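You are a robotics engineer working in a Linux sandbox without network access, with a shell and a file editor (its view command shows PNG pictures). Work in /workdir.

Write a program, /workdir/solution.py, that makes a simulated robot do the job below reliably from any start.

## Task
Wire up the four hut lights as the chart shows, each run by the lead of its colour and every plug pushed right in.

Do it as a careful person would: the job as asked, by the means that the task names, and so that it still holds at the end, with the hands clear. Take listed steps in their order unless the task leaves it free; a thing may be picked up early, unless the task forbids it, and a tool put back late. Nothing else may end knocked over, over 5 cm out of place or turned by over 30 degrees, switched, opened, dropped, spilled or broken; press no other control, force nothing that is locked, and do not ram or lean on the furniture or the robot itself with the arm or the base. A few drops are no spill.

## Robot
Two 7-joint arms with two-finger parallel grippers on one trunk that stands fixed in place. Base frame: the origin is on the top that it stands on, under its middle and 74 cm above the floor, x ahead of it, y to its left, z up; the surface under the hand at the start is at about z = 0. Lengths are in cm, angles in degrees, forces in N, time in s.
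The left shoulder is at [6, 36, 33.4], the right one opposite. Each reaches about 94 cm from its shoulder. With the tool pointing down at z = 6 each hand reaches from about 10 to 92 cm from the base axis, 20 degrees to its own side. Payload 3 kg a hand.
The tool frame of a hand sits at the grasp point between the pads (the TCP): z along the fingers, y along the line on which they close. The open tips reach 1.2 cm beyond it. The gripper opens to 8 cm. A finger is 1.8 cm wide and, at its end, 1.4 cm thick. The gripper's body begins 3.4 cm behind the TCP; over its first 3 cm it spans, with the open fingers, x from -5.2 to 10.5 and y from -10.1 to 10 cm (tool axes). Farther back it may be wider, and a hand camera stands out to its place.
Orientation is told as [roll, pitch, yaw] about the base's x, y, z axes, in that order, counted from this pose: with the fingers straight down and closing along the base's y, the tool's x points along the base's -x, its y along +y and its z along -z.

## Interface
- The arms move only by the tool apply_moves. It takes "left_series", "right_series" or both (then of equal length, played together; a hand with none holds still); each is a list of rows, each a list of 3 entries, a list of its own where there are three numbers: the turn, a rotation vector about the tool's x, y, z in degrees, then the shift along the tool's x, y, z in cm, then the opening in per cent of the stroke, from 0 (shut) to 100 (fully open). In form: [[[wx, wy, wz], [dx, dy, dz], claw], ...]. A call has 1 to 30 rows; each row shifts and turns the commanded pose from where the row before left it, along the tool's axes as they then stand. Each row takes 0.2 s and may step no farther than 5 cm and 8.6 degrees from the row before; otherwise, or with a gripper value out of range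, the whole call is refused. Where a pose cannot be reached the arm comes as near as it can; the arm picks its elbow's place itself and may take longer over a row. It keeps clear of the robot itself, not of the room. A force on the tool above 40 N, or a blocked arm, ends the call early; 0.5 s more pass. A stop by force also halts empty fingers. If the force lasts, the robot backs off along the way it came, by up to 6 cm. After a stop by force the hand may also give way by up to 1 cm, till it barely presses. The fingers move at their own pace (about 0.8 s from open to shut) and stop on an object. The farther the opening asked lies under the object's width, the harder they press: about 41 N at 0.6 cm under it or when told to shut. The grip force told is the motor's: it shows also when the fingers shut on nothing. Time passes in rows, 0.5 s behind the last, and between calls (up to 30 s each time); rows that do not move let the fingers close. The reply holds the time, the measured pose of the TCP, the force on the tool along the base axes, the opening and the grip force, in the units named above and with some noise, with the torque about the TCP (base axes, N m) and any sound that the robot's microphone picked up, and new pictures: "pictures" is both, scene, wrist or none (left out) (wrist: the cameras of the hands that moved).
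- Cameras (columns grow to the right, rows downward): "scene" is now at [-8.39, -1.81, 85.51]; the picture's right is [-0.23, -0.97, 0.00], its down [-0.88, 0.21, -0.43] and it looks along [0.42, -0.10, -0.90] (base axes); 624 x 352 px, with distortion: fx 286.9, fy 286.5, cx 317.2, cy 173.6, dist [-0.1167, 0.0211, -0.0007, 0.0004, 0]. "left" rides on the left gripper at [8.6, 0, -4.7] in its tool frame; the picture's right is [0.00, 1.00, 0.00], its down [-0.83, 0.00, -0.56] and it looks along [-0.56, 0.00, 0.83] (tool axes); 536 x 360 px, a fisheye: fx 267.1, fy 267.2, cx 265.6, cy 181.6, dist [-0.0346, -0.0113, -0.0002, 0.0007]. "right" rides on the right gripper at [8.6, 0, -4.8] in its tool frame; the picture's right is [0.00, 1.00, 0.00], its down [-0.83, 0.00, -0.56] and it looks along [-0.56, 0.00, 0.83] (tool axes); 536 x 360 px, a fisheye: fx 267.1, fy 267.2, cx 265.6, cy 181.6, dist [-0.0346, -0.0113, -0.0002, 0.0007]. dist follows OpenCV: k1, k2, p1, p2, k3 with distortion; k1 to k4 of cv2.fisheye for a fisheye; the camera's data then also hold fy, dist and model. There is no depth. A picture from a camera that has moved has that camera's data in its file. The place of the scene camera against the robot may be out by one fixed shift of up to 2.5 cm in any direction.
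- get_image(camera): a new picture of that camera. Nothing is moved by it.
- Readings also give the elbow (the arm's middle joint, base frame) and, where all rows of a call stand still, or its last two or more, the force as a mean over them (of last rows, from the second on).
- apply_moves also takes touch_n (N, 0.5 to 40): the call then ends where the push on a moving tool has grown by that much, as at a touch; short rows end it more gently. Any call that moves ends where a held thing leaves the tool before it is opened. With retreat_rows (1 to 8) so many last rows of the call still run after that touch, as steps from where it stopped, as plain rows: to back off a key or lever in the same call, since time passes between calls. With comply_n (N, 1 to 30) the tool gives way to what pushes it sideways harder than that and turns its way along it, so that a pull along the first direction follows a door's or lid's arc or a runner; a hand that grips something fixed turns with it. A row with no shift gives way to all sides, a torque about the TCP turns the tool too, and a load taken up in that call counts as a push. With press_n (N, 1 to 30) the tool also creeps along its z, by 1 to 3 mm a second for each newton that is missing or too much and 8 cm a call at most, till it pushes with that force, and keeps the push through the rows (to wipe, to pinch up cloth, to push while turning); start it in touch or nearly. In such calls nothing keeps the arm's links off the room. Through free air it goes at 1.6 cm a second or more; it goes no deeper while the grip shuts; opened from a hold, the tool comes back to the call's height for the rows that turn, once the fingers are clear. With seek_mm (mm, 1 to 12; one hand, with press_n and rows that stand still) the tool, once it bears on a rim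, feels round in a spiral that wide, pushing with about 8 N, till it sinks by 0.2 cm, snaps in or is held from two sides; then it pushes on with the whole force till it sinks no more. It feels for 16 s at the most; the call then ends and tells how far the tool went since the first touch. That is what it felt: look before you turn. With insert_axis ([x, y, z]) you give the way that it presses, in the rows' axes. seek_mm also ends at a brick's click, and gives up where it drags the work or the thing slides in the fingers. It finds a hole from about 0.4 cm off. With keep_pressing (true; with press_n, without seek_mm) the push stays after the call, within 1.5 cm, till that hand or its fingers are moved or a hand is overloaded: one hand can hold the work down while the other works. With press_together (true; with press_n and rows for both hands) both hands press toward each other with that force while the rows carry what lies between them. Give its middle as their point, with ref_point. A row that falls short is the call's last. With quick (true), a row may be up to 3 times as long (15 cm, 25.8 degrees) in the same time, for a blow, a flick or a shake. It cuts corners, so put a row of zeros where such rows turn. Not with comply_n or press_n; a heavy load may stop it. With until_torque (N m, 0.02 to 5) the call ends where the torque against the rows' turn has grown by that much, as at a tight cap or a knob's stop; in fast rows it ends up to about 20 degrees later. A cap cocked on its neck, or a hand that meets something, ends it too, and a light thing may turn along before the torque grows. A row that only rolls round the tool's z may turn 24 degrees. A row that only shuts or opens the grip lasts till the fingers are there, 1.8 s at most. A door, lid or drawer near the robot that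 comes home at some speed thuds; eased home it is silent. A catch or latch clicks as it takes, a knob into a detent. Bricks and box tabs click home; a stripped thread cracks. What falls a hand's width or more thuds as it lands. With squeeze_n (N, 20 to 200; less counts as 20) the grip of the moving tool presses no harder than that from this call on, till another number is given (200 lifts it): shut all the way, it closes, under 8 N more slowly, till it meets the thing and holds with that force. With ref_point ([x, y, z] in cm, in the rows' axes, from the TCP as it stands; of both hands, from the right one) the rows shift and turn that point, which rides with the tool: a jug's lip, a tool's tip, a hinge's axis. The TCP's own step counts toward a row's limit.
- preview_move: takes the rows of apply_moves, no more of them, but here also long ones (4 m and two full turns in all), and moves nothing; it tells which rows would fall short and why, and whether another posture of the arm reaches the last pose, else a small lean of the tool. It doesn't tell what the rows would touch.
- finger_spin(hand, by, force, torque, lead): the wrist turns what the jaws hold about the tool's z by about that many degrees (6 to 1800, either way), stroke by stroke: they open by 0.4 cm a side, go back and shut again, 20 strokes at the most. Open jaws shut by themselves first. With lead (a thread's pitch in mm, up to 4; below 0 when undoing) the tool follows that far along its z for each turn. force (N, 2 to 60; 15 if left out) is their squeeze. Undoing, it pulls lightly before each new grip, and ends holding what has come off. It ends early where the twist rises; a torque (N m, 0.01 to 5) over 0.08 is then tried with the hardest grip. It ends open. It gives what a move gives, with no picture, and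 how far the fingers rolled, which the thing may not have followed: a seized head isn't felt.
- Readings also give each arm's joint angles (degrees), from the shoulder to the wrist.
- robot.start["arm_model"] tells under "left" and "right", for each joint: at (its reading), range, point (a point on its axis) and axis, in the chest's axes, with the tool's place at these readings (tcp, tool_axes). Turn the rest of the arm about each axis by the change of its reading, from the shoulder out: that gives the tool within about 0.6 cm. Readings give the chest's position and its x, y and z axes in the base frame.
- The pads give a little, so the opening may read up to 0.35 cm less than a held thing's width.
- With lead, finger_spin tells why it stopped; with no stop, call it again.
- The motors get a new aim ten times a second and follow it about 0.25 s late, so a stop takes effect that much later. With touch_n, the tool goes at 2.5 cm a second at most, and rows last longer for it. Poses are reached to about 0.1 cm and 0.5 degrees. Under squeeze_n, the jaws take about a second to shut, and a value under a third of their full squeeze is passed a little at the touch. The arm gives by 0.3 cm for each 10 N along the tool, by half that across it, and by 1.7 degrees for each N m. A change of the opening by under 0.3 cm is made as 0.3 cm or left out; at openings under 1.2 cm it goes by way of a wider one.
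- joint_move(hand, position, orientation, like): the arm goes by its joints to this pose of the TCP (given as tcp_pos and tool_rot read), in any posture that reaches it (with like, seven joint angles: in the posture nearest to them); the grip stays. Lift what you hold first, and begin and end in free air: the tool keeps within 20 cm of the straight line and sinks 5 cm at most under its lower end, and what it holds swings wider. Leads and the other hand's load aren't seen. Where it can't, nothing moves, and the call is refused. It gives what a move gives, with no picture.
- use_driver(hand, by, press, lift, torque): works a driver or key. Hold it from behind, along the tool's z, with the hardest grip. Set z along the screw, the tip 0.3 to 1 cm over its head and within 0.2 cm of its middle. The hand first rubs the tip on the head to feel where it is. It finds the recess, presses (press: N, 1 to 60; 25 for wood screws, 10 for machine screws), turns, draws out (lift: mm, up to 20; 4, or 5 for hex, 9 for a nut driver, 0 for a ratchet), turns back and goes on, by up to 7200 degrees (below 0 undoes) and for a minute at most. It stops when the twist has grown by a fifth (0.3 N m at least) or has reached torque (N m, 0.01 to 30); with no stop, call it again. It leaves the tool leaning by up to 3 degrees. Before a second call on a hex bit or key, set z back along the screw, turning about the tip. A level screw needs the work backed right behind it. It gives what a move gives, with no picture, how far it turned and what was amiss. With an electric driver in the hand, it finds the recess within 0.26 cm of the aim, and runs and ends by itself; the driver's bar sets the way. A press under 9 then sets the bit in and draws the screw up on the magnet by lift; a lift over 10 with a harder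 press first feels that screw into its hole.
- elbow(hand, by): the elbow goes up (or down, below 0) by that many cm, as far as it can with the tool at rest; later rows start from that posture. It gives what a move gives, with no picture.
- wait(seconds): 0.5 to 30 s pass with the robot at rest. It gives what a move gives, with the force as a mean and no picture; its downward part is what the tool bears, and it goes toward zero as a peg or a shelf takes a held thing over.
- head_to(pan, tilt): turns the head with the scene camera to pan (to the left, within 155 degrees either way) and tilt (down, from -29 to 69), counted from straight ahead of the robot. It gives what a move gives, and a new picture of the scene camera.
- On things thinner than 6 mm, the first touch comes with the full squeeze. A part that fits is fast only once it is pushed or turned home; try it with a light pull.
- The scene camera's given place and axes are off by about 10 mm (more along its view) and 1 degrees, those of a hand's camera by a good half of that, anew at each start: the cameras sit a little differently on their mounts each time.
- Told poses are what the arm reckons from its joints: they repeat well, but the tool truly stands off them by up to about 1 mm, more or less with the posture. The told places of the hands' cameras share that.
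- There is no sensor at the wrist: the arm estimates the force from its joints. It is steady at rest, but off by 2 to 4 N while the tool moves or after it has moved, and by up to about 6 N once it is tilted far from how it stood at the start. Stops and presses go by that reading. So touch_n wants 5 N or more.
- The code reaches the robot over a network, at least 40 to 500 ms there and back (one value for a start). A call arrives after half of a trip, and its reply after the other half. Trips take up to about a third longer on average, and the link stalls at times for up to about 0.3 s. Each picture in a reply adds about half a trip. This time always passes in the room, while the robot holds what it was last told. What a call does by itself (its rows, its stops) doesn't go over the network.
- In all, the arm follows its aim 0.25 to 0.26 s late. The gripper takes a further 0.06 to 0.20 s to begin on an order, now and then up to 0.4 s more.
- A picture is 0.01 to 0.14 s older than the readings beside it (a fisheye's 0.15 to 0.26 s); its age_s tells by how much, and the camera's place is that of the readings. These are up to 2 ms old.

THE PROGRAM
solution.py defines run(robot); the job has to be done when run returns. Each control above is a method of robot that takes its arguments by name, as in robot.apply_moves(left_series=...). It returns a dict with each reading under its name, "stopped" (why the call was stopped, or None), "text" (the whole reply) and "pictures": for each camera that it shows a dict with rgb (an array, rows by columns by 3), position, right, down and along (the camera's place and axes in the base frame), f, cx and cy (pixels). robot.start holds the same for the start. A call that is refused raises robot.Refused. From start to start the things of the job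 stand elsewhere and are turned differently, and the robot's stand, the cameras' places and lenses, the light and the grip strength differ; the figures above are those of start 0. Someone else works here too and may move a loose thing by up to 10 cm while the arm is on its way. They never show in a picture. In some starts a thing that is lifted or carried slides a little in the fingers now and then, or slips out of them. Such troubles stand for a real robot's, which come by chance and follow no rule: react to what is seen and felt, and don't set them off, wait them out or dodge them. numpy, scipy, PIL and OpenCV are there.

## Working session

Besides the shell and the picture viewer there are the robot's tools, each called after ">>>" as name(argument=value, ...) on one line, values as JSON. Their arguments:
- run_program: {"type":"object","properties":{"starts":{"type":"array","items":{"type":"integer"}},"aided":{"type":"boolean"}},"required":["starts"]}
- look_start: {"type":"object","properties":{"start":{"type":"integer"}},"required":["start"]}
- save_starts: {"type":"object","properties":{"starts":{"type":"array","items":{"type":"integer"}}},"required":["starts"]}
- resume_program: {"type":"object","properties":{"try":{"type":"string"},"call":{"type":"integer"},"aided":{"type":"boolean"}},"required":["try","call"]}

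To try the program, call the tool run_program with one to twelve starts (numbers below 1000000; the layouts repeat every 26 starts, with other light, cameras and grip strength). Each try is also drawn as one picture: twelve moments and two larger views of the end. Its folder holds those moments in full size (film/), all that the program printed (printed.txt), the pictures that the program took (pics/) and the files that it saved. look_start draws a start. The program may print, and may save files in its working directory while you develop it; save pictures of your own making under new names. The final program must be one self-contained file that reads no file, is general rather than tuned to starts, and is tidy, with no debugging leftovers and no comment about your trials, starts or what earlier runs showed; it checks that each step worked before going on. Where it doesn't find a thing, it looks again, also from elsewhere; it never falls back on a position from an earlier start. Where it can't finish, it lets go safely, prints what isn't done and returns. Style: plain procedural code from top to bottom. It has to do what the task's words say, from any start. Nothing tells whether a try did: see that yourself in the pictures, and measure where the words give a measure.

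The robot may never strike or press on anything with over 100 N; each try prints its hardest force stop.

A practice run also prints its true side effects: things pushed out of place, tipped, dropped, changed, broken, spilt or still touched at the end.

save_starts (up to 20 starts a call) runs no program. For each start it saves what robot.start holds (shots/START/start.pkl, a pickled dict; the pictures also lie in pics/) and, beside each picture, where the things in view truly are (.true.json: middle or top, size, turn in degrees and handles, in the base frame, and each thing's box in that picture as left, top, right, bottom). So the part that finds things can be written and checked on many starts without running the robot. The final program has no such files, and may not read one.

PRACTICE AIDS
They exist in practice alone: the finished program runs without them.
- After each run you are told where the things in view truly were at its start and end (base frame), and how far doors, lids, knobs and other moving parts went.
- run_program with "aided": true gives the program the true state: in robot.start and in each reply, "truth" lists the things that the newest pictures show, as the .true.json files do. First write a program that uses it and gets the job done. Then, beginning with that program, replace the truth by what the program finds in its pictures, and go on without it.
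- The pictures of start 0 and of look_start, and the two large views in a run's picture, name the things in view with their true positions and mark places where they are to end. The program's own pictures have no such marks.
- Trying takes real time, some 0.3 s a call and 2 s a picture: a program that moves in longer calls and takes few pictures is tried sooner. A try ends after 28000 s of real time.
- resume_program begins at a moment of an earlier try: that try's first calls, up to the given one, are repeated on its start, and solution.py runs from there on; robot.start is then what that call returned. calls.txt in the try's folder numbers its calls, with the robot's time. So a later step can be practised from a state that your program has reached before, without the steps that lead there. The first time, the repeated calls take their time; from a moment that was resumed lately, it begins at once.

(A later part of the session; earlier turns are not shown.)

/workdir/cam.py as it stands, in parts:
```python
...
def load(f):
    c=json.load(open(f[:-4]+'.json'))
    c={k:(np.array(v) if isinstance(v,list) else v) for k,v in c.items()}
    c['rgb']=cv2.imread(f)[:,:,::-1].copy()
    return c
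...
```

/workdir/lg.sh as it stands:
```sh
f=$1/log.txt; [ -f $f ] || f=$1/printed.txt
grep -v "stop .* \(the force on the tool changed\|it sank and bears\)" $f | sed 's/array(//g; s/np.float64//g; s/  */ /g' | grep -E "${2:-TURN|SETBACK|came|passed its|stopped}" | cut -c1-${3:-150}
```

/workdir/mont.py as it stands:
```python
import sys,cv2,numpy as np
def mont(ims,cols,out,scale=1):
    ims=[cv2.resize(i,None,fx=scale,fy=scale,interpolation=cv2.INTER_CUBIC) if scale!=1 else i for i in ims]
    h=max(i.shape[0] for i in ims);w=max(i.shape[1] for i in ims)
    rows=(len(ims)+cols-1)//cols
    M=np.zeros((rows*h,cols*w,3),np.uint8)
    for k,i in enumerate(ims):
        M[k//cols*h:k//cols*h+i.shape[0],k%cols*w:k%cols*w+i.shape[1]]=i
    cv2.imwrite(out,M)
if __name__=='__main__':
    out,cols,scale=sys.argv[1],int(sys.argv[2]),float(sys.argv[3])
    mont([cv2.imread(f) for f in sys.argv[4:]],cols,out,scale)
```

>>> run_program(starts=[272,275,276,280,283,216,158])

```text
start 272: the program ran to its end; ended at 966 s after 582 calls; force stops 0; side effects: none; picture: runs/031_start272/film.png
truly, at the start (base frame, cm): black lead middle [32.0, -26.6, 0.3]; black plug middle [28.1, -0.6, 0.7], turned -1.0 degrees; black plug middle [37.2, -52.5, 0.7], turned -170.0 degrees; yellow lead middle [33.1, -18.8, 0.3]; yellow plug middle [33.1, 7.7, 0.7], turned -178.0 degrees; yellow plug middle [33.5, -45.4, 0.7], turned 4.0 degrees; blue lead middle [34.8, -8.7, 0.3]; blue plug middle [33.7, 17.9, 0.7], turned -4.0 degrees; blue plug middle [35.8, -35.3, 0.7], turned -171.0 degrees; red lead middle [27.0, -2.2, 0.3]; red plug middle [29.8, 24.2, 0.7], turned -16.0 degrees; red plug middle [24.2, -28.7, 0.7], turned -17.0 degrees; green lead middle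 [21.6, -24.8, 0.3]; green plug middle [15.2, 1.0, 0.7], turned 7.0 degrees; green plug middle [28.1, -50.7, 0.7], turned -159.0 degrees; wiring chart middle [62.4, -21.7, 13.3], turned -90.0 degrees
truly, at the end (base frame, cm): black lead middle [24.6, -0.4, 0.9]; black plug middle [38.1, 2.0, 2.6], turned 91.0 degrees; black plug middle [38.1, -5.5, 2.6], turned -138.0 degrees; yellow lead middle [24.8, 1.4, 1.0]; yellow plug middle [38.1, 11.0, 2.6], turned 91.0 degrees; yellow plug middle [38.1, -9.5, 2.6], turned -94.0 degrees; blue lead middle [26.1, -28.5, 1.1]; blue plug middle [38.1, -13.5, 2.6], turned 91.0 degrees; blue plug middle [38.1, -43.5, 2.6], turned -90.0 degrees; red lead middle [27.9, 1.2, 1.4]; red plug middle [38.1, 20.0, 2.6], turned 90.0 degrees; red plug middle [38.1, -17.5, 2.6], turned 116.0 degrees; green lead middle [24.3, -27.5, 0.8]; green plug middle [38.1, -21.5, 2.6], turned 86.0 degrees; green plug middle [38.1, -33.5, 2.5], turned 84.0 degrees
All ten plugs are pushed right in.

start 275: the program ran to its end; ended at 1001 s after 604 calls; force stops 0; side effects: none; picture: runs/031_start275/film.png
truly, at the start (base frame, cm): black lead middle [23.3, -23.3, 0.3]; black plug middle [11.5, 0.4, 0.7], turned 25.0 degrees; black plug middle [29.6, -48.4, 0.7], turned 180.0 degrees; yellow lead middle [34.4, -16.4, 0.3]; yellow plug middle [31.9, 9.9, 0.7], turned 16.0 degrees; yellow plug middle [33.4, -42.9, 0.7], turned 177.0 degrees; blue lead middle [37.0, 1.3, 0.3]; blue plug middle [37.2, 27.9, 0.7], turned -131.0 degrees; blue plug middle [36.5, -25.3, 0.7], turned -6.0 degrees; red lead middle [31.7, -14.2, 0.4]; red plug middle [28.6, 11.9, 0.7], turned -177.0 degrees; red plug middle [32.6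, -40.1, 0.7], turned -10.0 degrees; green lead middle [16.4, -13.5, 0.3]; green plug middle [16.4, 13.1, 0.7], turned -3.0 degrees; green plug middle [16.5, -40.2, 0.7], turned -178.0 degrees; wiring chart middle [62.1, -13.9, 13.3], turned -92.0 degrees
truly, at the end (base frame, cm): black lead middle [24.4, -1.8, 0.9]; black plug middle [38.1, 2.0, 2.6], turned 90.0 degrees; black plug middle [38.1, -5.5, 2.6], turned 89.0 degrees; yellow lead middle [24.9, 1.9, 0.9]; yellow plug middle [38.0, 11.1, 2.5], turned -104.0 degrees; yellow plug middle [38.1, -9.5, 2.6], turned -86.0 degrees; blue lead middle [26.1, -28.3, 1.1]; blue plug middle [38.1, -13.5, 2.6], turned 88.0 degrees; blue plug middle [38.1, -43.5, 2.6], turned -91.0 degrees; red lead middle [27.9, 1.2, 1.4]; red plug middle [38.1, 20.0, 2.6], turned 82.0 degrees; red plug middle [38.1, -17.5, 2.6], turned -127.0 degrees; green lead middle [24.4, -27.5, 0.9]; green plug middle [38.1, -21.5, 2.6], turned 90.0 degrees; green plug middle [38.1, -33.5, 2.6], turned 88.0 degrees
All ten plugs are pushed right in.

start 276: the program ran to its end; ended at 1040 s after 665 calls; force stops 0; side effects: none; picture: runs/031_start276/film.png
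truly, at the start (base frame, cm): black lead middle [29.1, -18.9, 0.3]; black plug middle [27.3, 7.4, 0.7], turned 177.0 degrees; black plug middle [30.1, -45.2, 0.7], turned -2.0 degrees; yellow lead middle [36.5, -15.9, 0.3]; yellow plug middle [36.4, 10.7, 0.7], turned -17.0 degrees; yellow plug middle [36.7, -42.5, 0.7], turned -124.0 degrees; blue lead middle [29.3, -15.7, 0.3]; blue plug middle [31.0, 10.6, 0.7], turned 175.0 degrees; blue plug middle [25.0, -41.8, 0.7], turned 2.0 degrees; red lead middle [23.0, -1.4, 0.3]; red plug middle [27.4, 24.7, 0.7], turned 172.0 degrees; red plug middle [18.2, -27.2, 0.7], turned 4.0 degrees; green lead middle [24.3, -27.3, 0.3]; green plug middle [18.7, -1.3, 0.7], turned 4.0 degrees; green plug middle [29.7, -53.3, 0.7], turned -170.0 degrees; wiring chart middle [62.0, -19.2, 13.3], turned -87.0 degrees
truly, at the end (base frame, cm): black lead middle [24.6, -0.5, 0.8]; black plug middle [38.1, 2.0, 2.6], turned 96.0 degrees; black plug middle [38.1, -5.5, 2.6], turned -96.0 degrees; yellow lead middle [24.8, 1.4, 0.9]; yellow plug middle [38.1, 11.0, 2.6], turned 91.0 degrees; yellow plug middle [38.1, -9.5, 2.6], turned -49.0 degrees; blue lead middle [26.1, -28.3, 1.1]; blue plug middle [38.1, -13.5, 2.6], turned 84.0 degrees; blue plug middle [38.1, -43.5, 2.6], turned -91.0 degrees; red lead middle [27.9, 1.2, 1.3]; red plug middle [38.1, 20.0, 2.5], turned -107.0 degrees; red plug middle [38.1, -17.5, 2.6], turned 147.0 degrees; green lead middle [24.3, -27.7, 0.9]; green plug middle [38.1, -21.5, 2.6], turned 86.0 degrees; green plug middle [38.1, -33.5, 2.6], turned 87.0 degrees
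All ten plugs are pushed right in.

start 280: the program ran to its end; ended at 1419 s after 798 calls; force stops 0; side effects: none; picture: runs/031_start280/film.png
truly, at the start (base frame, cm): black lead middle [25.5, -19.4, 0.3]; black plug middle [26.0, 7.2, 0.7], turned -6.0 degrees; black plug middle [24.9, -46.1, 0.7], turned -177.0 degrees; yellow lead middle [34.3, -18.5, 0.4]; yellow plug middle [28.0, 7.2, 0.7], turned 16.0 degrees; yellow plug middle [37.4, -44.8, 0.7], turned -175.0 degrees; blue lead middle [32.7, -14.1, 0.3]; blue plug middle [37.2, 12.0, 0.7], turned -6.0 degrees; blue plug middle [29.7, -40.4, 0.7], turned 179.0 degrees; red lead middle [30.1, -6.2, 0.3]; red plug middle [35.7, 19.8, 0.7], turned -32.0 degrees; red plug middle [21.1, -30.8, 0.7], turned 1.0 degrees; green lead middle [20.0, -22.8, 0.3]; green plug middle [21.0, 3.8, 0.7], turned -7.0 degrees; green plug middle [19.1, -49.4, 0.7], turned -178.0 degrees; wiring chart middle [62.8, -7.4, 13.3], turned -91.0 degrees
truly, at the end (base frame, cm): black lead middle [24.7, -0.6, 0.7]; black plug middle [38.1, 2.1, 2.6], turned 91.0 degrees; black plug middle [38.1, -5.5, 2.6], turned 88.0 degrees; yellow lead middle [34.1, 5.4, 1.5]; yellow plug middle [38.1, 11.0, 2.6], turned -90.0 degrees; yellow plug middle [38.1, -9.5, 2.6], turned -92.0 degrees; blue lead middle [26.1, -28.0, 1.3]; blue plug middle [38.1, -13.5, 2.6], turned 90.0 degrees; blue plug middle [38.1, -43.5, 2.6], turned 91.0 degrees; red lead middle [30.8, 0.5, 2.6]; red plug middle [38.1, 20.0, 2.6], turned 90.0 degrees; red plug middle [38.1, -17.6, 2.6], turned 93.0 degrees; green lead middle [24.4, -27.6, 0.8]; green plug middle [38.1, -21.5, 2.5], turned 98.0 degrees; green plug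 middle [38.1, -33.5, 2.6], turned 78.0 degrees
All ten plugs are pushed right in.

start 283: the program ran to its end; ended at 1003 s after 612 calls; force stops 0; side effects: none; picture: runs/031_start283/film.png
truly, at the start (base frame, cm): black lead middle [27.1, -15.9, 0.3]; black plug middle [27.6, 10.7, 0.7], turned -2.0 degrees; black plug middle [26.7, -42.6, 0.7], turned 180.0 degrees; yellow lead middle [33.1, -22.7, 0.3]; yellow plug middle [34.2, 3.9, 0.7], turned -20.0 degrees; yellow plug middle [32.0, -49.3, 0.7], turned -127.0 degrees; blue lead middle [30.8, -2.1, 0.3]; blue plug middle [32.1, 24.5, 0.7], turned -21.0 degrees; blue plug middle [29.3, -28.7, 0.7], turned -50.0 degrees; red lead middle [25.0, -2.7, 0.3]; red plug middle [25.8, 24.0, 0.7], turned -10.0 degrees; red plug middle [24.3, -29.3, 0.7], turned -12.0 degrees; green lead middle [18.0, -18.8, 0.3]; green plug middle [13.3, 7.4, 0.7], turned 5.0 degrees; green plug middle [22.7, -45.0, 0.7], turned -164.0 degrees; wiring chart middle [60.2, -5.7, 13.3], turned -86.0 degrees
truly, at the end (base frame, cm): black lead middle [24.6, -0.6, 0.9]; black plug middle [38.1, 2.0, 2.6], turned -98.0 degrees; black plug middle [38.1, -5.5, 2.6], turned -91.0 degrees; yellow lead middle [24.8, 1.3, 1.0]; yellow plug middle [38.1, 11.0, 2.6], turned 89.0 degrees; yellow plug middle [38.1, -9.5, 2.6], turned -121.0 degrees; blue lead middle [26.1, -28.4, 1.1]; blue plug middle [38.1, -13.5, 2.6], turned 70.0 degrees; blue plug middle [38.1, -43.5, 2.6], turned -88.0 degrees; red lead middle [27.9, 1.2, 1.4]; red plug middle [38.1, 20.0, 2.6], turned 91.0 degrees; red plug middle [38.1, -17.5, 2.6], turned 117.0 degrees; green lead middle [24.6, -27.4, 1.0]; green plug middle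 [38.1, -21.5, 2.6], turned 117.0 degrees; green plug middle [38.1, -33.5, 2.6], turned 90.0 degrees
All ten plugs are pushed right in.

start 216: the program ran to its end; ended at 1071 s after 651 calls; force stops 0; side effects: none; picture: runs/031_start216/film.png
truly, at the start (base frame, cm): black lead middle [36.5, -6.1, 0.3]; black plug middle [36.7, 20.3, 0.7], turned 1.0 degrees; black plug middle [35.4, -32.0, 0.7], turned -165.0 degrees; yellow lead middle [36.2, -20.6, 0.3]; yellow plug middle [33.6, 5.7, 0.7], turned 180.0 degrees; yellow plug middle [38.7, -47.1, 0.7], turned 2.0 degrees; blue lead middle [30.0, -2.1, 0.3]; blue plug middle [28.9, 24.5, 0.7], turned -16.0 degrees; blue plug middle [31.0, -28.7, 0.7], turned -45.0 degrees; red lead middle [24.0, -1.9, 0.3]; red plug middle [24.6, 24.7, 0.7], turned -9.0 degrees; red plug middle [23.5, -28.5, 0.7], turned -11.0 degrees; green lead middle [17.4, -3.6, 0.3]; green plug middle [16.3, 23.0, 0.7], turned -3.0 degrees; green plug middle [18.7, -30.2, 0.7], turned -171.0 degrees; wiring chart middle [60.8, -12.0, 13.3], turned -88.0 degrees
truly, at the end (base frame, cm): black lead middle [24.7, 5.5, 0.8]; black plug middle [38.1, 7.0, 2.6], turned 92.0 degrees; black plug middle [38.1, -0.5, 2.6], turned 91.0 degrees; yellow lead middle [24.9, 6.9, 1.0]; yellow plug middle [38.1, 16.0, 2.6], turned 92.0 degrees; yellow plug middle [38.1, -4.5, 2.6], turned 92.0 degrees; blue lead middle [26.2, -22.9, 1.1]; blue plug middle [38.1, -8.5, 2.6], turned 88.0 degrees; blue plug middle [38.1, -38.5, 2.6], turned -87.0 degrees; red lead middle [27.9, 6.2, 1.3]; red plug middle [38.1, 25.0, 2.6], turned 93.0 degrees; red plug middle [38.1, -12.5, 2.6], turned -113.0 degrees; green lead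 middle [24.3, -22.3, 0.8]; green plug middle [38.1, -16.5, 2.6], turned 90.0 degrees; green plug middle [38.1, -28.5, 2.6], turned 82.0 degrees
All ten plugs are pushed right in.

start 158: the program ran to its end; ended at 1111 s after 568 calls; force stops 0; side effects: none; picture: runs/031_start158/film.png
truly, at the start (base frame, cm): black lead middle [26.0, -22.2, 0.3]; black plug middle [26.5, 4.4, 0.7], turned -2.0 degrees; black plug middle [25.7, -48.9, 0.7], turned 180.0 degrees; yellow lead middle [33.2, -19.6, 0.3]; yellow plug middle [32.0, 6.7, 0.7], turned 16.0 degrees; yellow plug middle [35.7, -45.8, 0.7], turned -163.0 degrees; blue lead middle [35.8, -0.4, 0.3]; blue plug middle [35.5, 26.2, 0.7], turned -8.0 degrees; blue plug middle [37.6, -26.9, 0.7], turned -34.0 degrees; red lead middle [30.9, -9.7, 0.4]; red plug middle [24.7, 16.1, 0.7], turned -166.0 degrees; red plug middle [36.6, -35.5, 0.7], turned 7.0 degrees; green lead middle [32.1, -7.5, 0.3]; green plug middle [33.1, 19.1, 0.7], turned -5.0 degrees; green plug middle [31.8, -34.1, 0.7], turned -169.0 degrees; wiring chart middle [59.6, -21.2, 13.3], turned -90.0 degrees
truly, at the end (base frame, cm): black lead middle [24.6, -0.8, 0.9]; black plug middle [38.1, 2.0, 2.6], turned 89.0 degrees; black plug middle [38.1, -5.5, 2.6], turned -90.0 degrees; yellow lead middle [24.8, 1.2, 1.0]; yellow plug middle [38.1, 11.0, 2.6], turned 88.0 degrees; yellow plug middle [38.1, -9.5, 2.6], turned 88.0 degrees; blue lead middle [26.1, -28.5, 1.2]; blue plug middle [38.1, -13.5, 2.6], turned 84.0 degrees; blue plug middle [38.1, -43.5, 2.6], turned -91.0 degrees; red lead middle [27.9, 1.1, 1.4]; red plug middle [38.1, 20.0, 2.6], turned 90.0 degrees; red plug middle [38.1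, -17.5, 2.6], turned 113.0 degrees; green lead middle [24.6, -27.1, 1.1]; green plug middle [38.1, -21.5, 2.6], turned -90.0 degrees; green plug middle [38.1, -33.5, 2.6], turned -93.0 degrees
All ten plugs are pushed right in.
```

```bash
cd /workdir; cp solution.py good_031.py; cp -r src src_031; for s in 272 275 276 280 283 216 158; do echo "== $s $(grep -c TURN runs/031_start$s/log.txt) turns"; sh lg.sh runs/031_start$s "SETBACK|press|came|follow|straighten|spare|passed its|dip [1-9][0-9]" 130; done; sh lg.sh runs/031_start280 "TURN|SETBACK|seek" 125 | tail -32; grep "seek yellow hut" runs/031_start275/log.txt
```

```text
== 272 15 turns
230 follow off left [-11.6 1.5 5.9 168.4 59.4 13. 46.8] 5
== 275 16 turns
850 straighten -4 0 True [-0.08 0.1 -0.14] [-16.1 4. 4.5]
== 276 17 turns
937 press again 2 left 12 1.19 [-0.54 -0.08 0.06] [ 1. -0.2 0.6]
940 pressed [-0.52 -0.08 0.05] [-24. 6.3 6. ] False
1002 straighten -4 0 False [-0.49 -0.01 0.22] [-15.9 -7.7 8.2]
1005 straighten -4 0 False [-0.49 0.03 -0.02] [-15.2 -6.3 10.3]
1008 straighten 0 0.2 True [-0.14 0.01 -0.09] [-19.5 -8.9 11.5]
== 280 22 turns
136 follow stopped left [-18. 24. -35. 125. 27. 48. -73.] [ -7.5 15.2 -37.8 136.1 21.4 42.8 -59.9] stopped (left hand): the held t
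136 SETBACK the left arm was stopped on its way
511 straighten -4 0 False [-0.39 -0.07 -0.04] [-16.3 -5.6 3. ]
514 straighten -4 0 False [-0.38 -0.06 -0.04] [-17.2 -8.5 3.9]
517 straighten 0 0.2 False [-0.34 -0.05 -0.09] [-21.2 -10.7 8.3]
520 straighten 0 0.45 False [-0.2 -0.03 -0.37] [-20. -12.4 15. ]
533 straighten -4 0 False [-0.3 -0.01 -0.17] [-15.3 -1.8 -0.2]
536 straighten -4 0 False [-0.25 0.03 -0.14] [-17.7 -3. -5.4]
539 straighten 0 0.2 False [-0.22 0.03 -0.14] [-21. -2.8 -2.2]
542 straighten 0 0.45 False [-0.22 0.04 -0.16] [-20.8 -4.8 6.4]
545 straighten 0 0.7 False [-0.05 -0.02 -0.57] [-17.1 -4.8 12.9]
548 straighten 0 0.2 False [-0.04 -0.03 -0.56] [-21.5 -4.4 3.4]
550 straighten 5 0.1 False [ 0.13 -0. -0.26] [-24.9 -4.2 -3.6]
987 hover fit 2 0 [0. 0.09 0.27] dip 13 0.85
1181 straighten -4 0 False [ 0.08 -0.09 -0.21] [-15.3 -1.4 -4.8]
1184 straighten -4 0 False [ 0.33 0.06 -0.01] [-12.3 -1. -5.3]
1187 straighten 0 0.2 False [ 0.34 0.04 -0.01] [-20.2 5.7 1.1]
1190 straighten 0 0.45 False [ 0.37 -0.05 -0.2 ] [-18.4 8.8 8.4]
1192 straighten 0 0.7 False [ 0.59 -0.01 -0.76] [-19.2 8.1 12. ]
1195 straighten 0 0.2 False [ 0.6 0.01 -0.75] [-21.5 2. -2.3]
1198 straighten 5 0.1 False [ 0.68 0.03 -0.6 ] [-25.5 1.4 -13.8]
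1215 SETBACK it did not go in
1387 straighten -4 0 False [-0.03 0.01 0.17] [-15.1 6.4 7.3]
1390 straighten -4 0 False [-0.01 0.01 0.1 ] [-15.5 6.9 9.9]
1393 straighten 0 0.2 True [ 0.55 0.01 -0.18] [-19.4 9.6 13.3]
== 283 17 turns
318 SETBACK it did not come up
359 SETBACK the fingers did not get it
403 SETBACK it slipped out on the way
== 216 17 turns
409 hover fit 2 0 [0.02 0.07 0.23] dip 11 0.8
485 SETBACK it did not go in
523 hover fit 2 0 [-0.05 0.08 0.24] dip 11 0.87
549 follow off right [ 61.7 0.1 -18.5 144.7 -11.3 52.2 -16.7] 1
789 straighten -4 0 False [-0.4 -0.02 0.18] [-15. 2.9 9.1]
792 straighten -4 0 False [-0.35 0. 0.03] [-15.1 0.2 9.7]
795 straighten 0 0.2 True [ 0.17 -0.08 -0.28] [-19.1 1.6 11.2]
== 158 15 turns
362 TURN 5 green [21. 3.8] 81 left tow cord [ 20.8 -11.8] to [27.3 19.5] turn 6 tilt 30 tips -0.05 cost 1.58 cpu 4.2
422 TURN 6 green [ 23.3 -18.1] -98 left green hut turn 0 tilt 30 tips 0.12 cost 0.26 cpu 0.9
453 seek green hut [-0.04 -0. 0. ] 1.23 [0.4 0.5 0.4] ['ch: [0.91, 0.02, 0.01]', 'heard: snap']
472 TURN 7 green [23.4 12.5] 89 right 4 turn 0 tilt 12 tips 0.12 cost 1.13 cpu 1.1
508 seek 4 [-0.47 -0.08 -0.03] 1.25 [ 2.1 -2. 0.7] ['h: [0.34, -0.04, 0.07]']
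530 seek 4 [-0.32 -0.01 -0.2 ] 1.25 [ 0.9 -0.9 1.2] ['h: [0.44, 0.01, -0.15]']
558 seek 4 [ 0.75 -0.04 -0.08] 1.25 [-0.4 -0.7 0.7] ['ch: [0.94, 0.02, 0.15]', 'heard: snap']
583 TURN 8 blue [25.8 30.3] -80 right tow plug [25.8 30.3] to [23.3 16.5] turn -180 tilt 8 tips 0.33 cost 3.55 cpu 1.0
630 TURN 9 blue [23.3 16.2] -83 right tow plug [23.3 16.2] to [ 27.4 -10.5] turn 0 tilt 8 tips 0.33 cost -2.59 cpu 0.9
678 TURN 10 blue [ 27.4 -10.6] -78 left tow plug [ 27.4 -10.6] to [ 27.4 -25.5] turn 0 tilt 8 tips 0.33 cost 2.57 cpu 1.0
736 TURN 11 blue [ 27.1 -25.1] -80 left blue hut turn 0 tilt 30 tips 0.12 cost 2.02 cpu 0.8
764 seek blue hut [-0.11 0.02 0.12] 1.25 [-0.5 1.2 1.1] ['ch: [0.82, 0.02, 0.06]', 'heard: snap']
782 TURN 12 blue [26. 2.5] 72 right 2 turn 0 tilt 12 tips 0.12 cost 0.87 cpu 1.1
814 seek 2 [ 0.06 -0. 0.04] 1.25 [ 0.2 -1. 0.6] ['ch: [0.81, 0.01, 0.05]', 'heard: snap']
836 TURN 13 black [31.2 35.7] -90 left IN turn 0 tilt 12 tips 0.12 cost 2.23 cpu 1.7
881 seek IN [0.09 0.04 0.04] 1.26 [-2.8 0.2 0.6] ['uch: [0.73, 0.0, 0.09]', 'heard: snap']
904 TURN 14 black [25. 40.3] 91 right cells turn 40 tilt 30 tips 0.12 cost 2.24 cpu 1.8
951 seek cells [-0.52 -0. 0.02] 1.25 [-0.8 -1.1 -0.2] ['ch: [0.78, 0.04, 0.05]', 'heard: snap']
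970 TURN 15 yellow [35.4 48.2] -105 left 1 turn -40 tilt 12 tips 0.33 cost 2.46 cpu 1.3
1014 seek 1 [-0.46 0.04 -0.03] 1.25 [-2.9 0.8 -0.5] ['h: [0.79, 0.01, -0.03]', 'heard: snap']
1033 TURN 16 yellow [27.5 33.4] 37 right yellow hut turn 40 tilt 30 tips 0.12 cost 2.90 cpu 1.0
1068 seek yellow hut [-0.44 0.01 0.04] 1.23 [ 0.2 -0.1 2.4] ['h: [0.79, -0.06, 0.01]', 'heard: snap']
1087 TURN 17 red [36.7 12.2] -99 left tow cord [35.9 24.3] to [19.4 -1.5] turn 24 tilt 30 tips -0.05 cost -5.34 cpu 0.9
1146 TURN 18 red [23.9 6.4] -92 left 3 turn -20 tilt 12 tips 0.33 cost 1.81 cpu 1.5
1178 seek 3 [-0.13 -0.11 -0.33] 1.26 [-4.3 1.1 -1.4] [': [0.63, -0.13, -0.22]']
1212 seek 3 [0.79 0.02 0.32] 1.25 [-1.8 1.2 -1.7] ['uch: [0.25, 0.0, 0.37]']
1215 SETBACK it did not go in
1246 TURN 19 red [23.2 6.6] 43 left tow plug [23.2 6.6] to [ 27.4 -25.5] turn 160 tilt 8 tips 0.33 cost 1.80 cpu 0.9
1295 TURN 20 red [27.1 7.5] 90 left red hut turn -20 tilt 30 tips 0.12 cost 1.07 cpu 0.8
1329 seek red hut [-0.12 0.02 0.01] 1.26 [-2.2 2.9 -1.3] ['ch: [0.71, 0.02, 0.04]', 'heard: snap']
1357 TURN 21 red [ 26.5 -21.3] -13 left 3 turn 0 tilt 12 tips 0.33 cost 1.05 cpu 0.4
1384 seek 3 [-0.04 0.03 0.18] 1.23 [-1.7 0.4 -1.1] ['ch: [0.37, 0.08, 0.21]']
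848 seek yellow hut [-0.45  0.13 -0.13] 1.26 [-2.6 -3.1  0. ] ['h: [0.33, 0.15, -0.11]']
```

View /workdir/runs/031_start280/film.png

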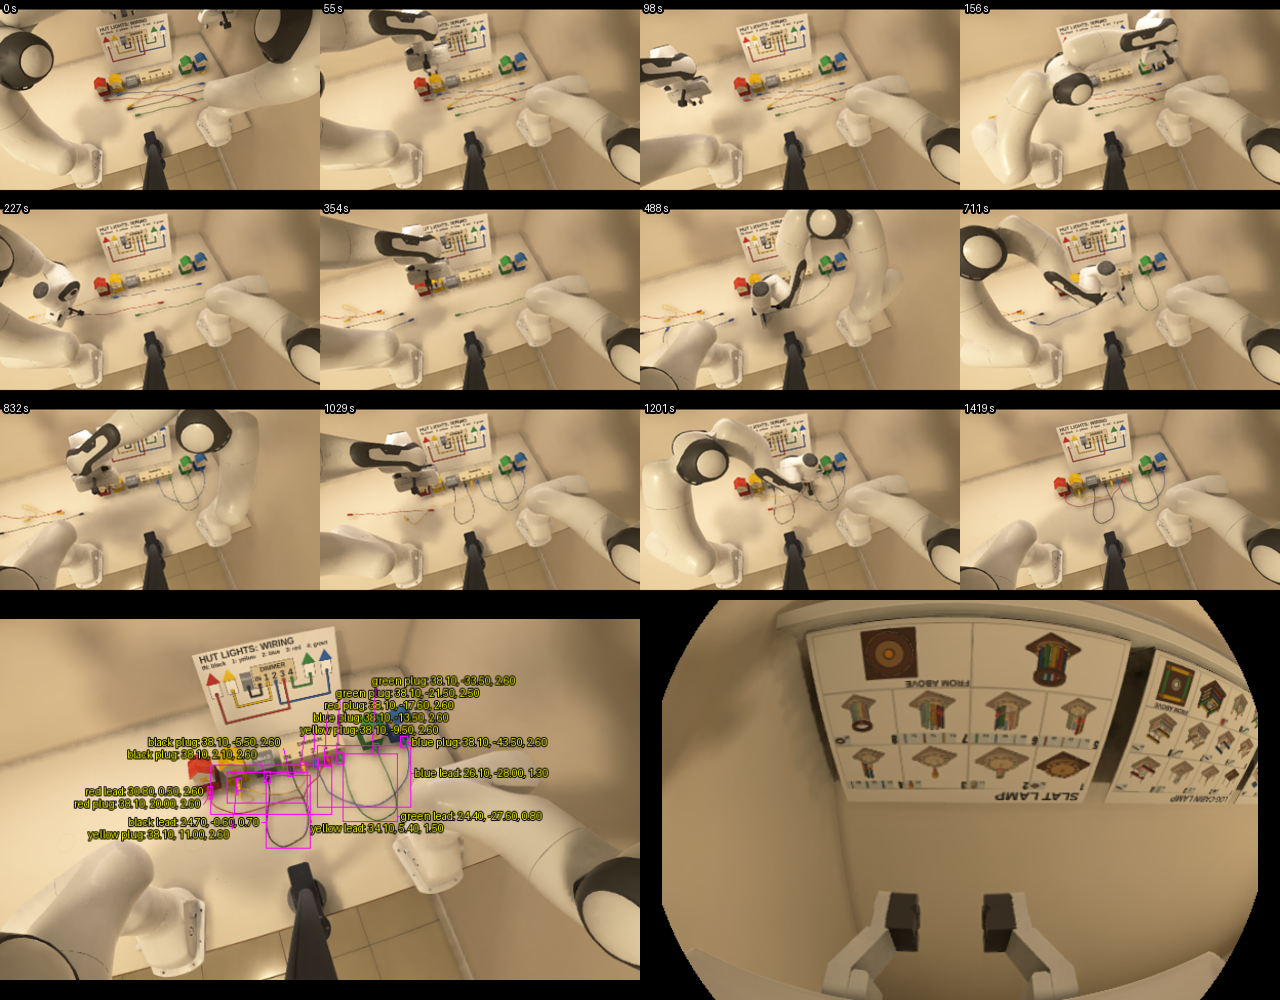

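```bash
cd /workdir && sh lg.sh runs/031_start280 "TURN|SETBACK|shut" 135 | head -12; sh lg.sh runs/031_start283 "TURN|SETBACK|shut|stop" 135 | head -22;  sh lg.sh runs/031_start216 "TURN|SETBACK|shut|stop|seek" 135 | sed -n 8,24p; cat raw.py | head -20; python - <<'EOF'
import pickle,cv2,numpy as np
ims=[]
for t in (2,22):
    D=pickle.load(open('/workdir/runs/031_start280/turn%02d.pkl'%t,'rb'))
    vs=sorted(D['views'],key=lambda v:-v['place'][1])
    for v in (vs[:1] if t==2 else vs[1:3]): ims.append(v['rgb'][::-1,::-1,::-1])
cv2.imwrite('/workdir/v/a.png',np.hstack(ims))
EOF
```

```text
107 TURN 0 yellow [27.8 7.2] 111 left tow plug [27.8 7.2] to [40.1 95.5] turn -90 tilt 8 tips 0.33 cost 3.58 cpu 1.8
124 shut 4.42 short 0.09 [27.72 7.24 1.73] [ 0. -0.4 2.4]
136 SETBACK the left arm was stopped on its way
153 TURN 1 black [26.1 6.7] 83 left tow plug [26.1 6.7] to [33.1 89.5] turn 0 tilt 8 tips 0.33 cost 2.67 cpu 1.3
170 shut 1.23 short 0.06 [26.06 6.59 1.7 ] [ 0.2 -2.4 0.1]
206 TURN 2 red [31.8 40.6] 60 left tow plug [31.8 40.6] to [ 47.1 101.6] turn 0 tilt 8 tips 0.33 cost 2.60 cpu 1.7
224 shut 1.26 short 0.04 [31.73 40.59 1.64] [-0.4 -1.3 0. ]
261 TURN 3 yellow [38.2 63. ] 0 left tow cord [38.8 45.2] to [40.2 77.5] turn 86 tilt 8 tips -0.05 cost 4.28 cpu 2.4
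282 shut 0.29 short 0.12 [38.75 45.01 1.35] [ 1.5 -0.1 4.6]
310 TURN 4 blue [35.9 14.3] 83 left tow cord [34.3 3.3] to [22.2 72.3] turn 178 tilt -12 tips -0.05 cost 4.88 cpu 2.5
326 shut 0.26 short 0.13 [34.35 3.06 1.4 ] [ 1.1 -0.7 3.2]
362 TURN 5 green [21. 3.8] 81 left tow cord [ 20.8 -11.8] to [27.3 19.5] turn 6 tilt 30 tips -0.05 cost 1.58 cpu 4.2
94 TURN 0 yellow [34.2 4. ] 92 left tow plug [34.2 4. ] to [47.4 95.6] turn -180 tilt -12 tips 0.33 cost 2.37 cpu 1.8
109 shut 1.21 short 0.08 [34.26 3.84 1.63] [ 0.7 -1.1 0.2]
144 TURN 1 black [27.6 10.7] 90 left tow plug [27.6 10.7] to [40.4 89.6] turn -180 tilt -12 tips 0.33 cost 2.71 cpu 1.6
160 shut 1.21 short 0.09 [27.64 10.42 1.72] [0.5 0.1 2.3]
194 TURN 2 red [25.9 24. ] 93 left tow plug [25.9 24. ] to [ 33.4 101.6] turn 0 tilt 8 tips 0.33 cost 3.50 cpu 3.3
210 shut 1.21 short 0.03 [25.81 23.76 1.65] [0.8 0.3 1.3]
244 TURN 3 blue [33.3 25.8] 87 left tow plug [33.3 25.8] to [22.4 83.6] turn -160 tilt 8 tips 0.33 cost 3.83 cpu 1.7
265 shut 1.25 short 0.09 [33.23 25.93 1.58] [ 0.3 -1.1 1.1]
296 TURN 4 green [13.4 7.4] 103 left tow cord [16. -5.5] to [27.4 22.6] turn 30 tilt 30 tips -0.05 cost 1.22 cpu 2.9
315 shut 0.08 short 0.11 [16.7 -6.15 1.51] [0.4 0.9 3.4]
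318 SETBACK it did not come up
340 TURN 5 green [12.8 5.1] 122 left tow cord [20.6 -7.8] to [27.4 19.6] turn -6 tilt 30 tips -0.05 cost 0.64 cpu 1.8
359 shut 0.0 short 0.14 [21.12 -8.53 1.5 ] [ 1.5 -0.3 5.4]
359 SETBACK the fingers did not get it
380 TURN 6 green [12.9 5. ] 126 left tow cord [18.8 -4.6] to [27.4 22.6] turn 1 tilt 30 tips -0.05 cost 1.05 cpu 1.5
396 shut 0.08 short 0.13 [19.21 -5.26 1.55] [-0.9 -1.1 0.8]
403 SETBACK it slipped out on the way
428 TURN 7 green [ 22.3 -21.2] -89 left green hut turn 0 tilt 30 tips 0.12 cost 1.67 cpu 1.3
446 shut 1.25 short 0.06 [ 22.25 -20.51 1.67] [0. 0.5 0.9]
477 TURN 8 green [28.4 12.9] 72 left 4 turn 0 tilt 12 tips 0.12 cost 1.31 cpu 1.1
492 shut 1.21 short 0.10 [28.34 12.48 1.49] [1.5 0.1 1.3]
521 TURN 9 blue [29.5 31.2] -79 left blue hut turn 0 tilt 30 tips 0.12 cost 3.26 cpu 1.6
272 shut 1.21 short 0.10 [30.02 32.96 1.88] [-0.7 0.5 0.9]
305 TURN 4 green [16.3 23. ] 98 right tow cord [16.5 17.4] to [29.5 30.6] turn -6 tilt 8 tips -0.05 cost 0.46 cpu 1.1
329 shut 0.23 short 0.09 [16.56 17.19 1.29] [-1.3 -0.5 0.5]
354 TURN 5 green [ 18.6 -15.3] -100 left tow plug [ 18.6 -15.3] to [ 25.5 -14.4] turn 0 tilt 8 tips 0.33 cost 2.30 cpu 0.6
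376 shut 1.22 short 0.04 [ 18.7 -15.22 1.63] [0.6 0.7 0.7]
401 TURN 6 green [ 25.6 -14.3] -97 left green hut turn 0 tilt 30 tips 0.12 cost 2.63 cpu 0.8
415 shut 1.24 short 0.06 [ 25.66 -13.68 1.58] [-0.7 0.1 1.9]
429 seek green hut [-0.06 -0.05 0.03] 1.24 [0.1 3.7 0. ] ['uch: [0.7, -0.02, 0.0]', 'heard: snap']
446 TURN 7 green [30.7 18.4] 78 right 4 turn -40 tilt 12 tips 0.12 cost 1.57 cpu 1.2
467 shut 1.22 short 0.11 [30.47 18.04 1.54] [-2.5 -0.8 0.7]
483 seek 4 [ 0.7 -0.1 0.13] 1.22 [-2.6 -1. 0.8] ['ch: [0.29, 0.02, 0.06]']
485 SETBACK it did not go in
510 TURN 8 green [30. 17.] 60 right 4 turn 0 tilt 30 tips 0.12 cost 2.13 cpu 0.6
529 shut 1.22 short 0.08 [29.56 16.44 1.6 ] [-1.6 1.1 0.5]
541 seek 4 [-0.14 -0.14 0.08] 1.21 [-2.1 -0.8 -0.1] ['h: [0.81, -0.06, 0.04]', 'heard: snap']
566 TURN 9 blue [28.6 36. ] -82 left blue hut turn -20 tilt 30 tips 0.12 cost 3.17 cpu 1.5
594 shut 1.24 short 0.07 [28.53 36.61 1.63] [-1.4 0.7 2.5]
import sys,pickle,cv2,numpy as np,glob
from mont import mont
d=sys.argv[1];ims=[]
for a in sys.argv[2:]:
    if a[0]=='h':
        v,p=pickle.load(open(sorted(glob.glob(d+'/d*hover.pkl'))[int(a[1:])],'rb'));V=[v]
    else:
        t,_,k=a.partition(':');V=pickle.load(open(d+'/turn%02d.pkl'%int(t),'rb'))['views']
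        V=sorted(V,key=lambda v:-v['place'][1])
        if k: V=[V[int(k)]]
    for v in V:
        i=v['rgb'][::-1,::-1,::-1].copy();cv2.putText(i,a,(4,18),0,.6,(255,0,255),2);ims.append(i)
mont(ims,3,'v/b.png',1.1)
```

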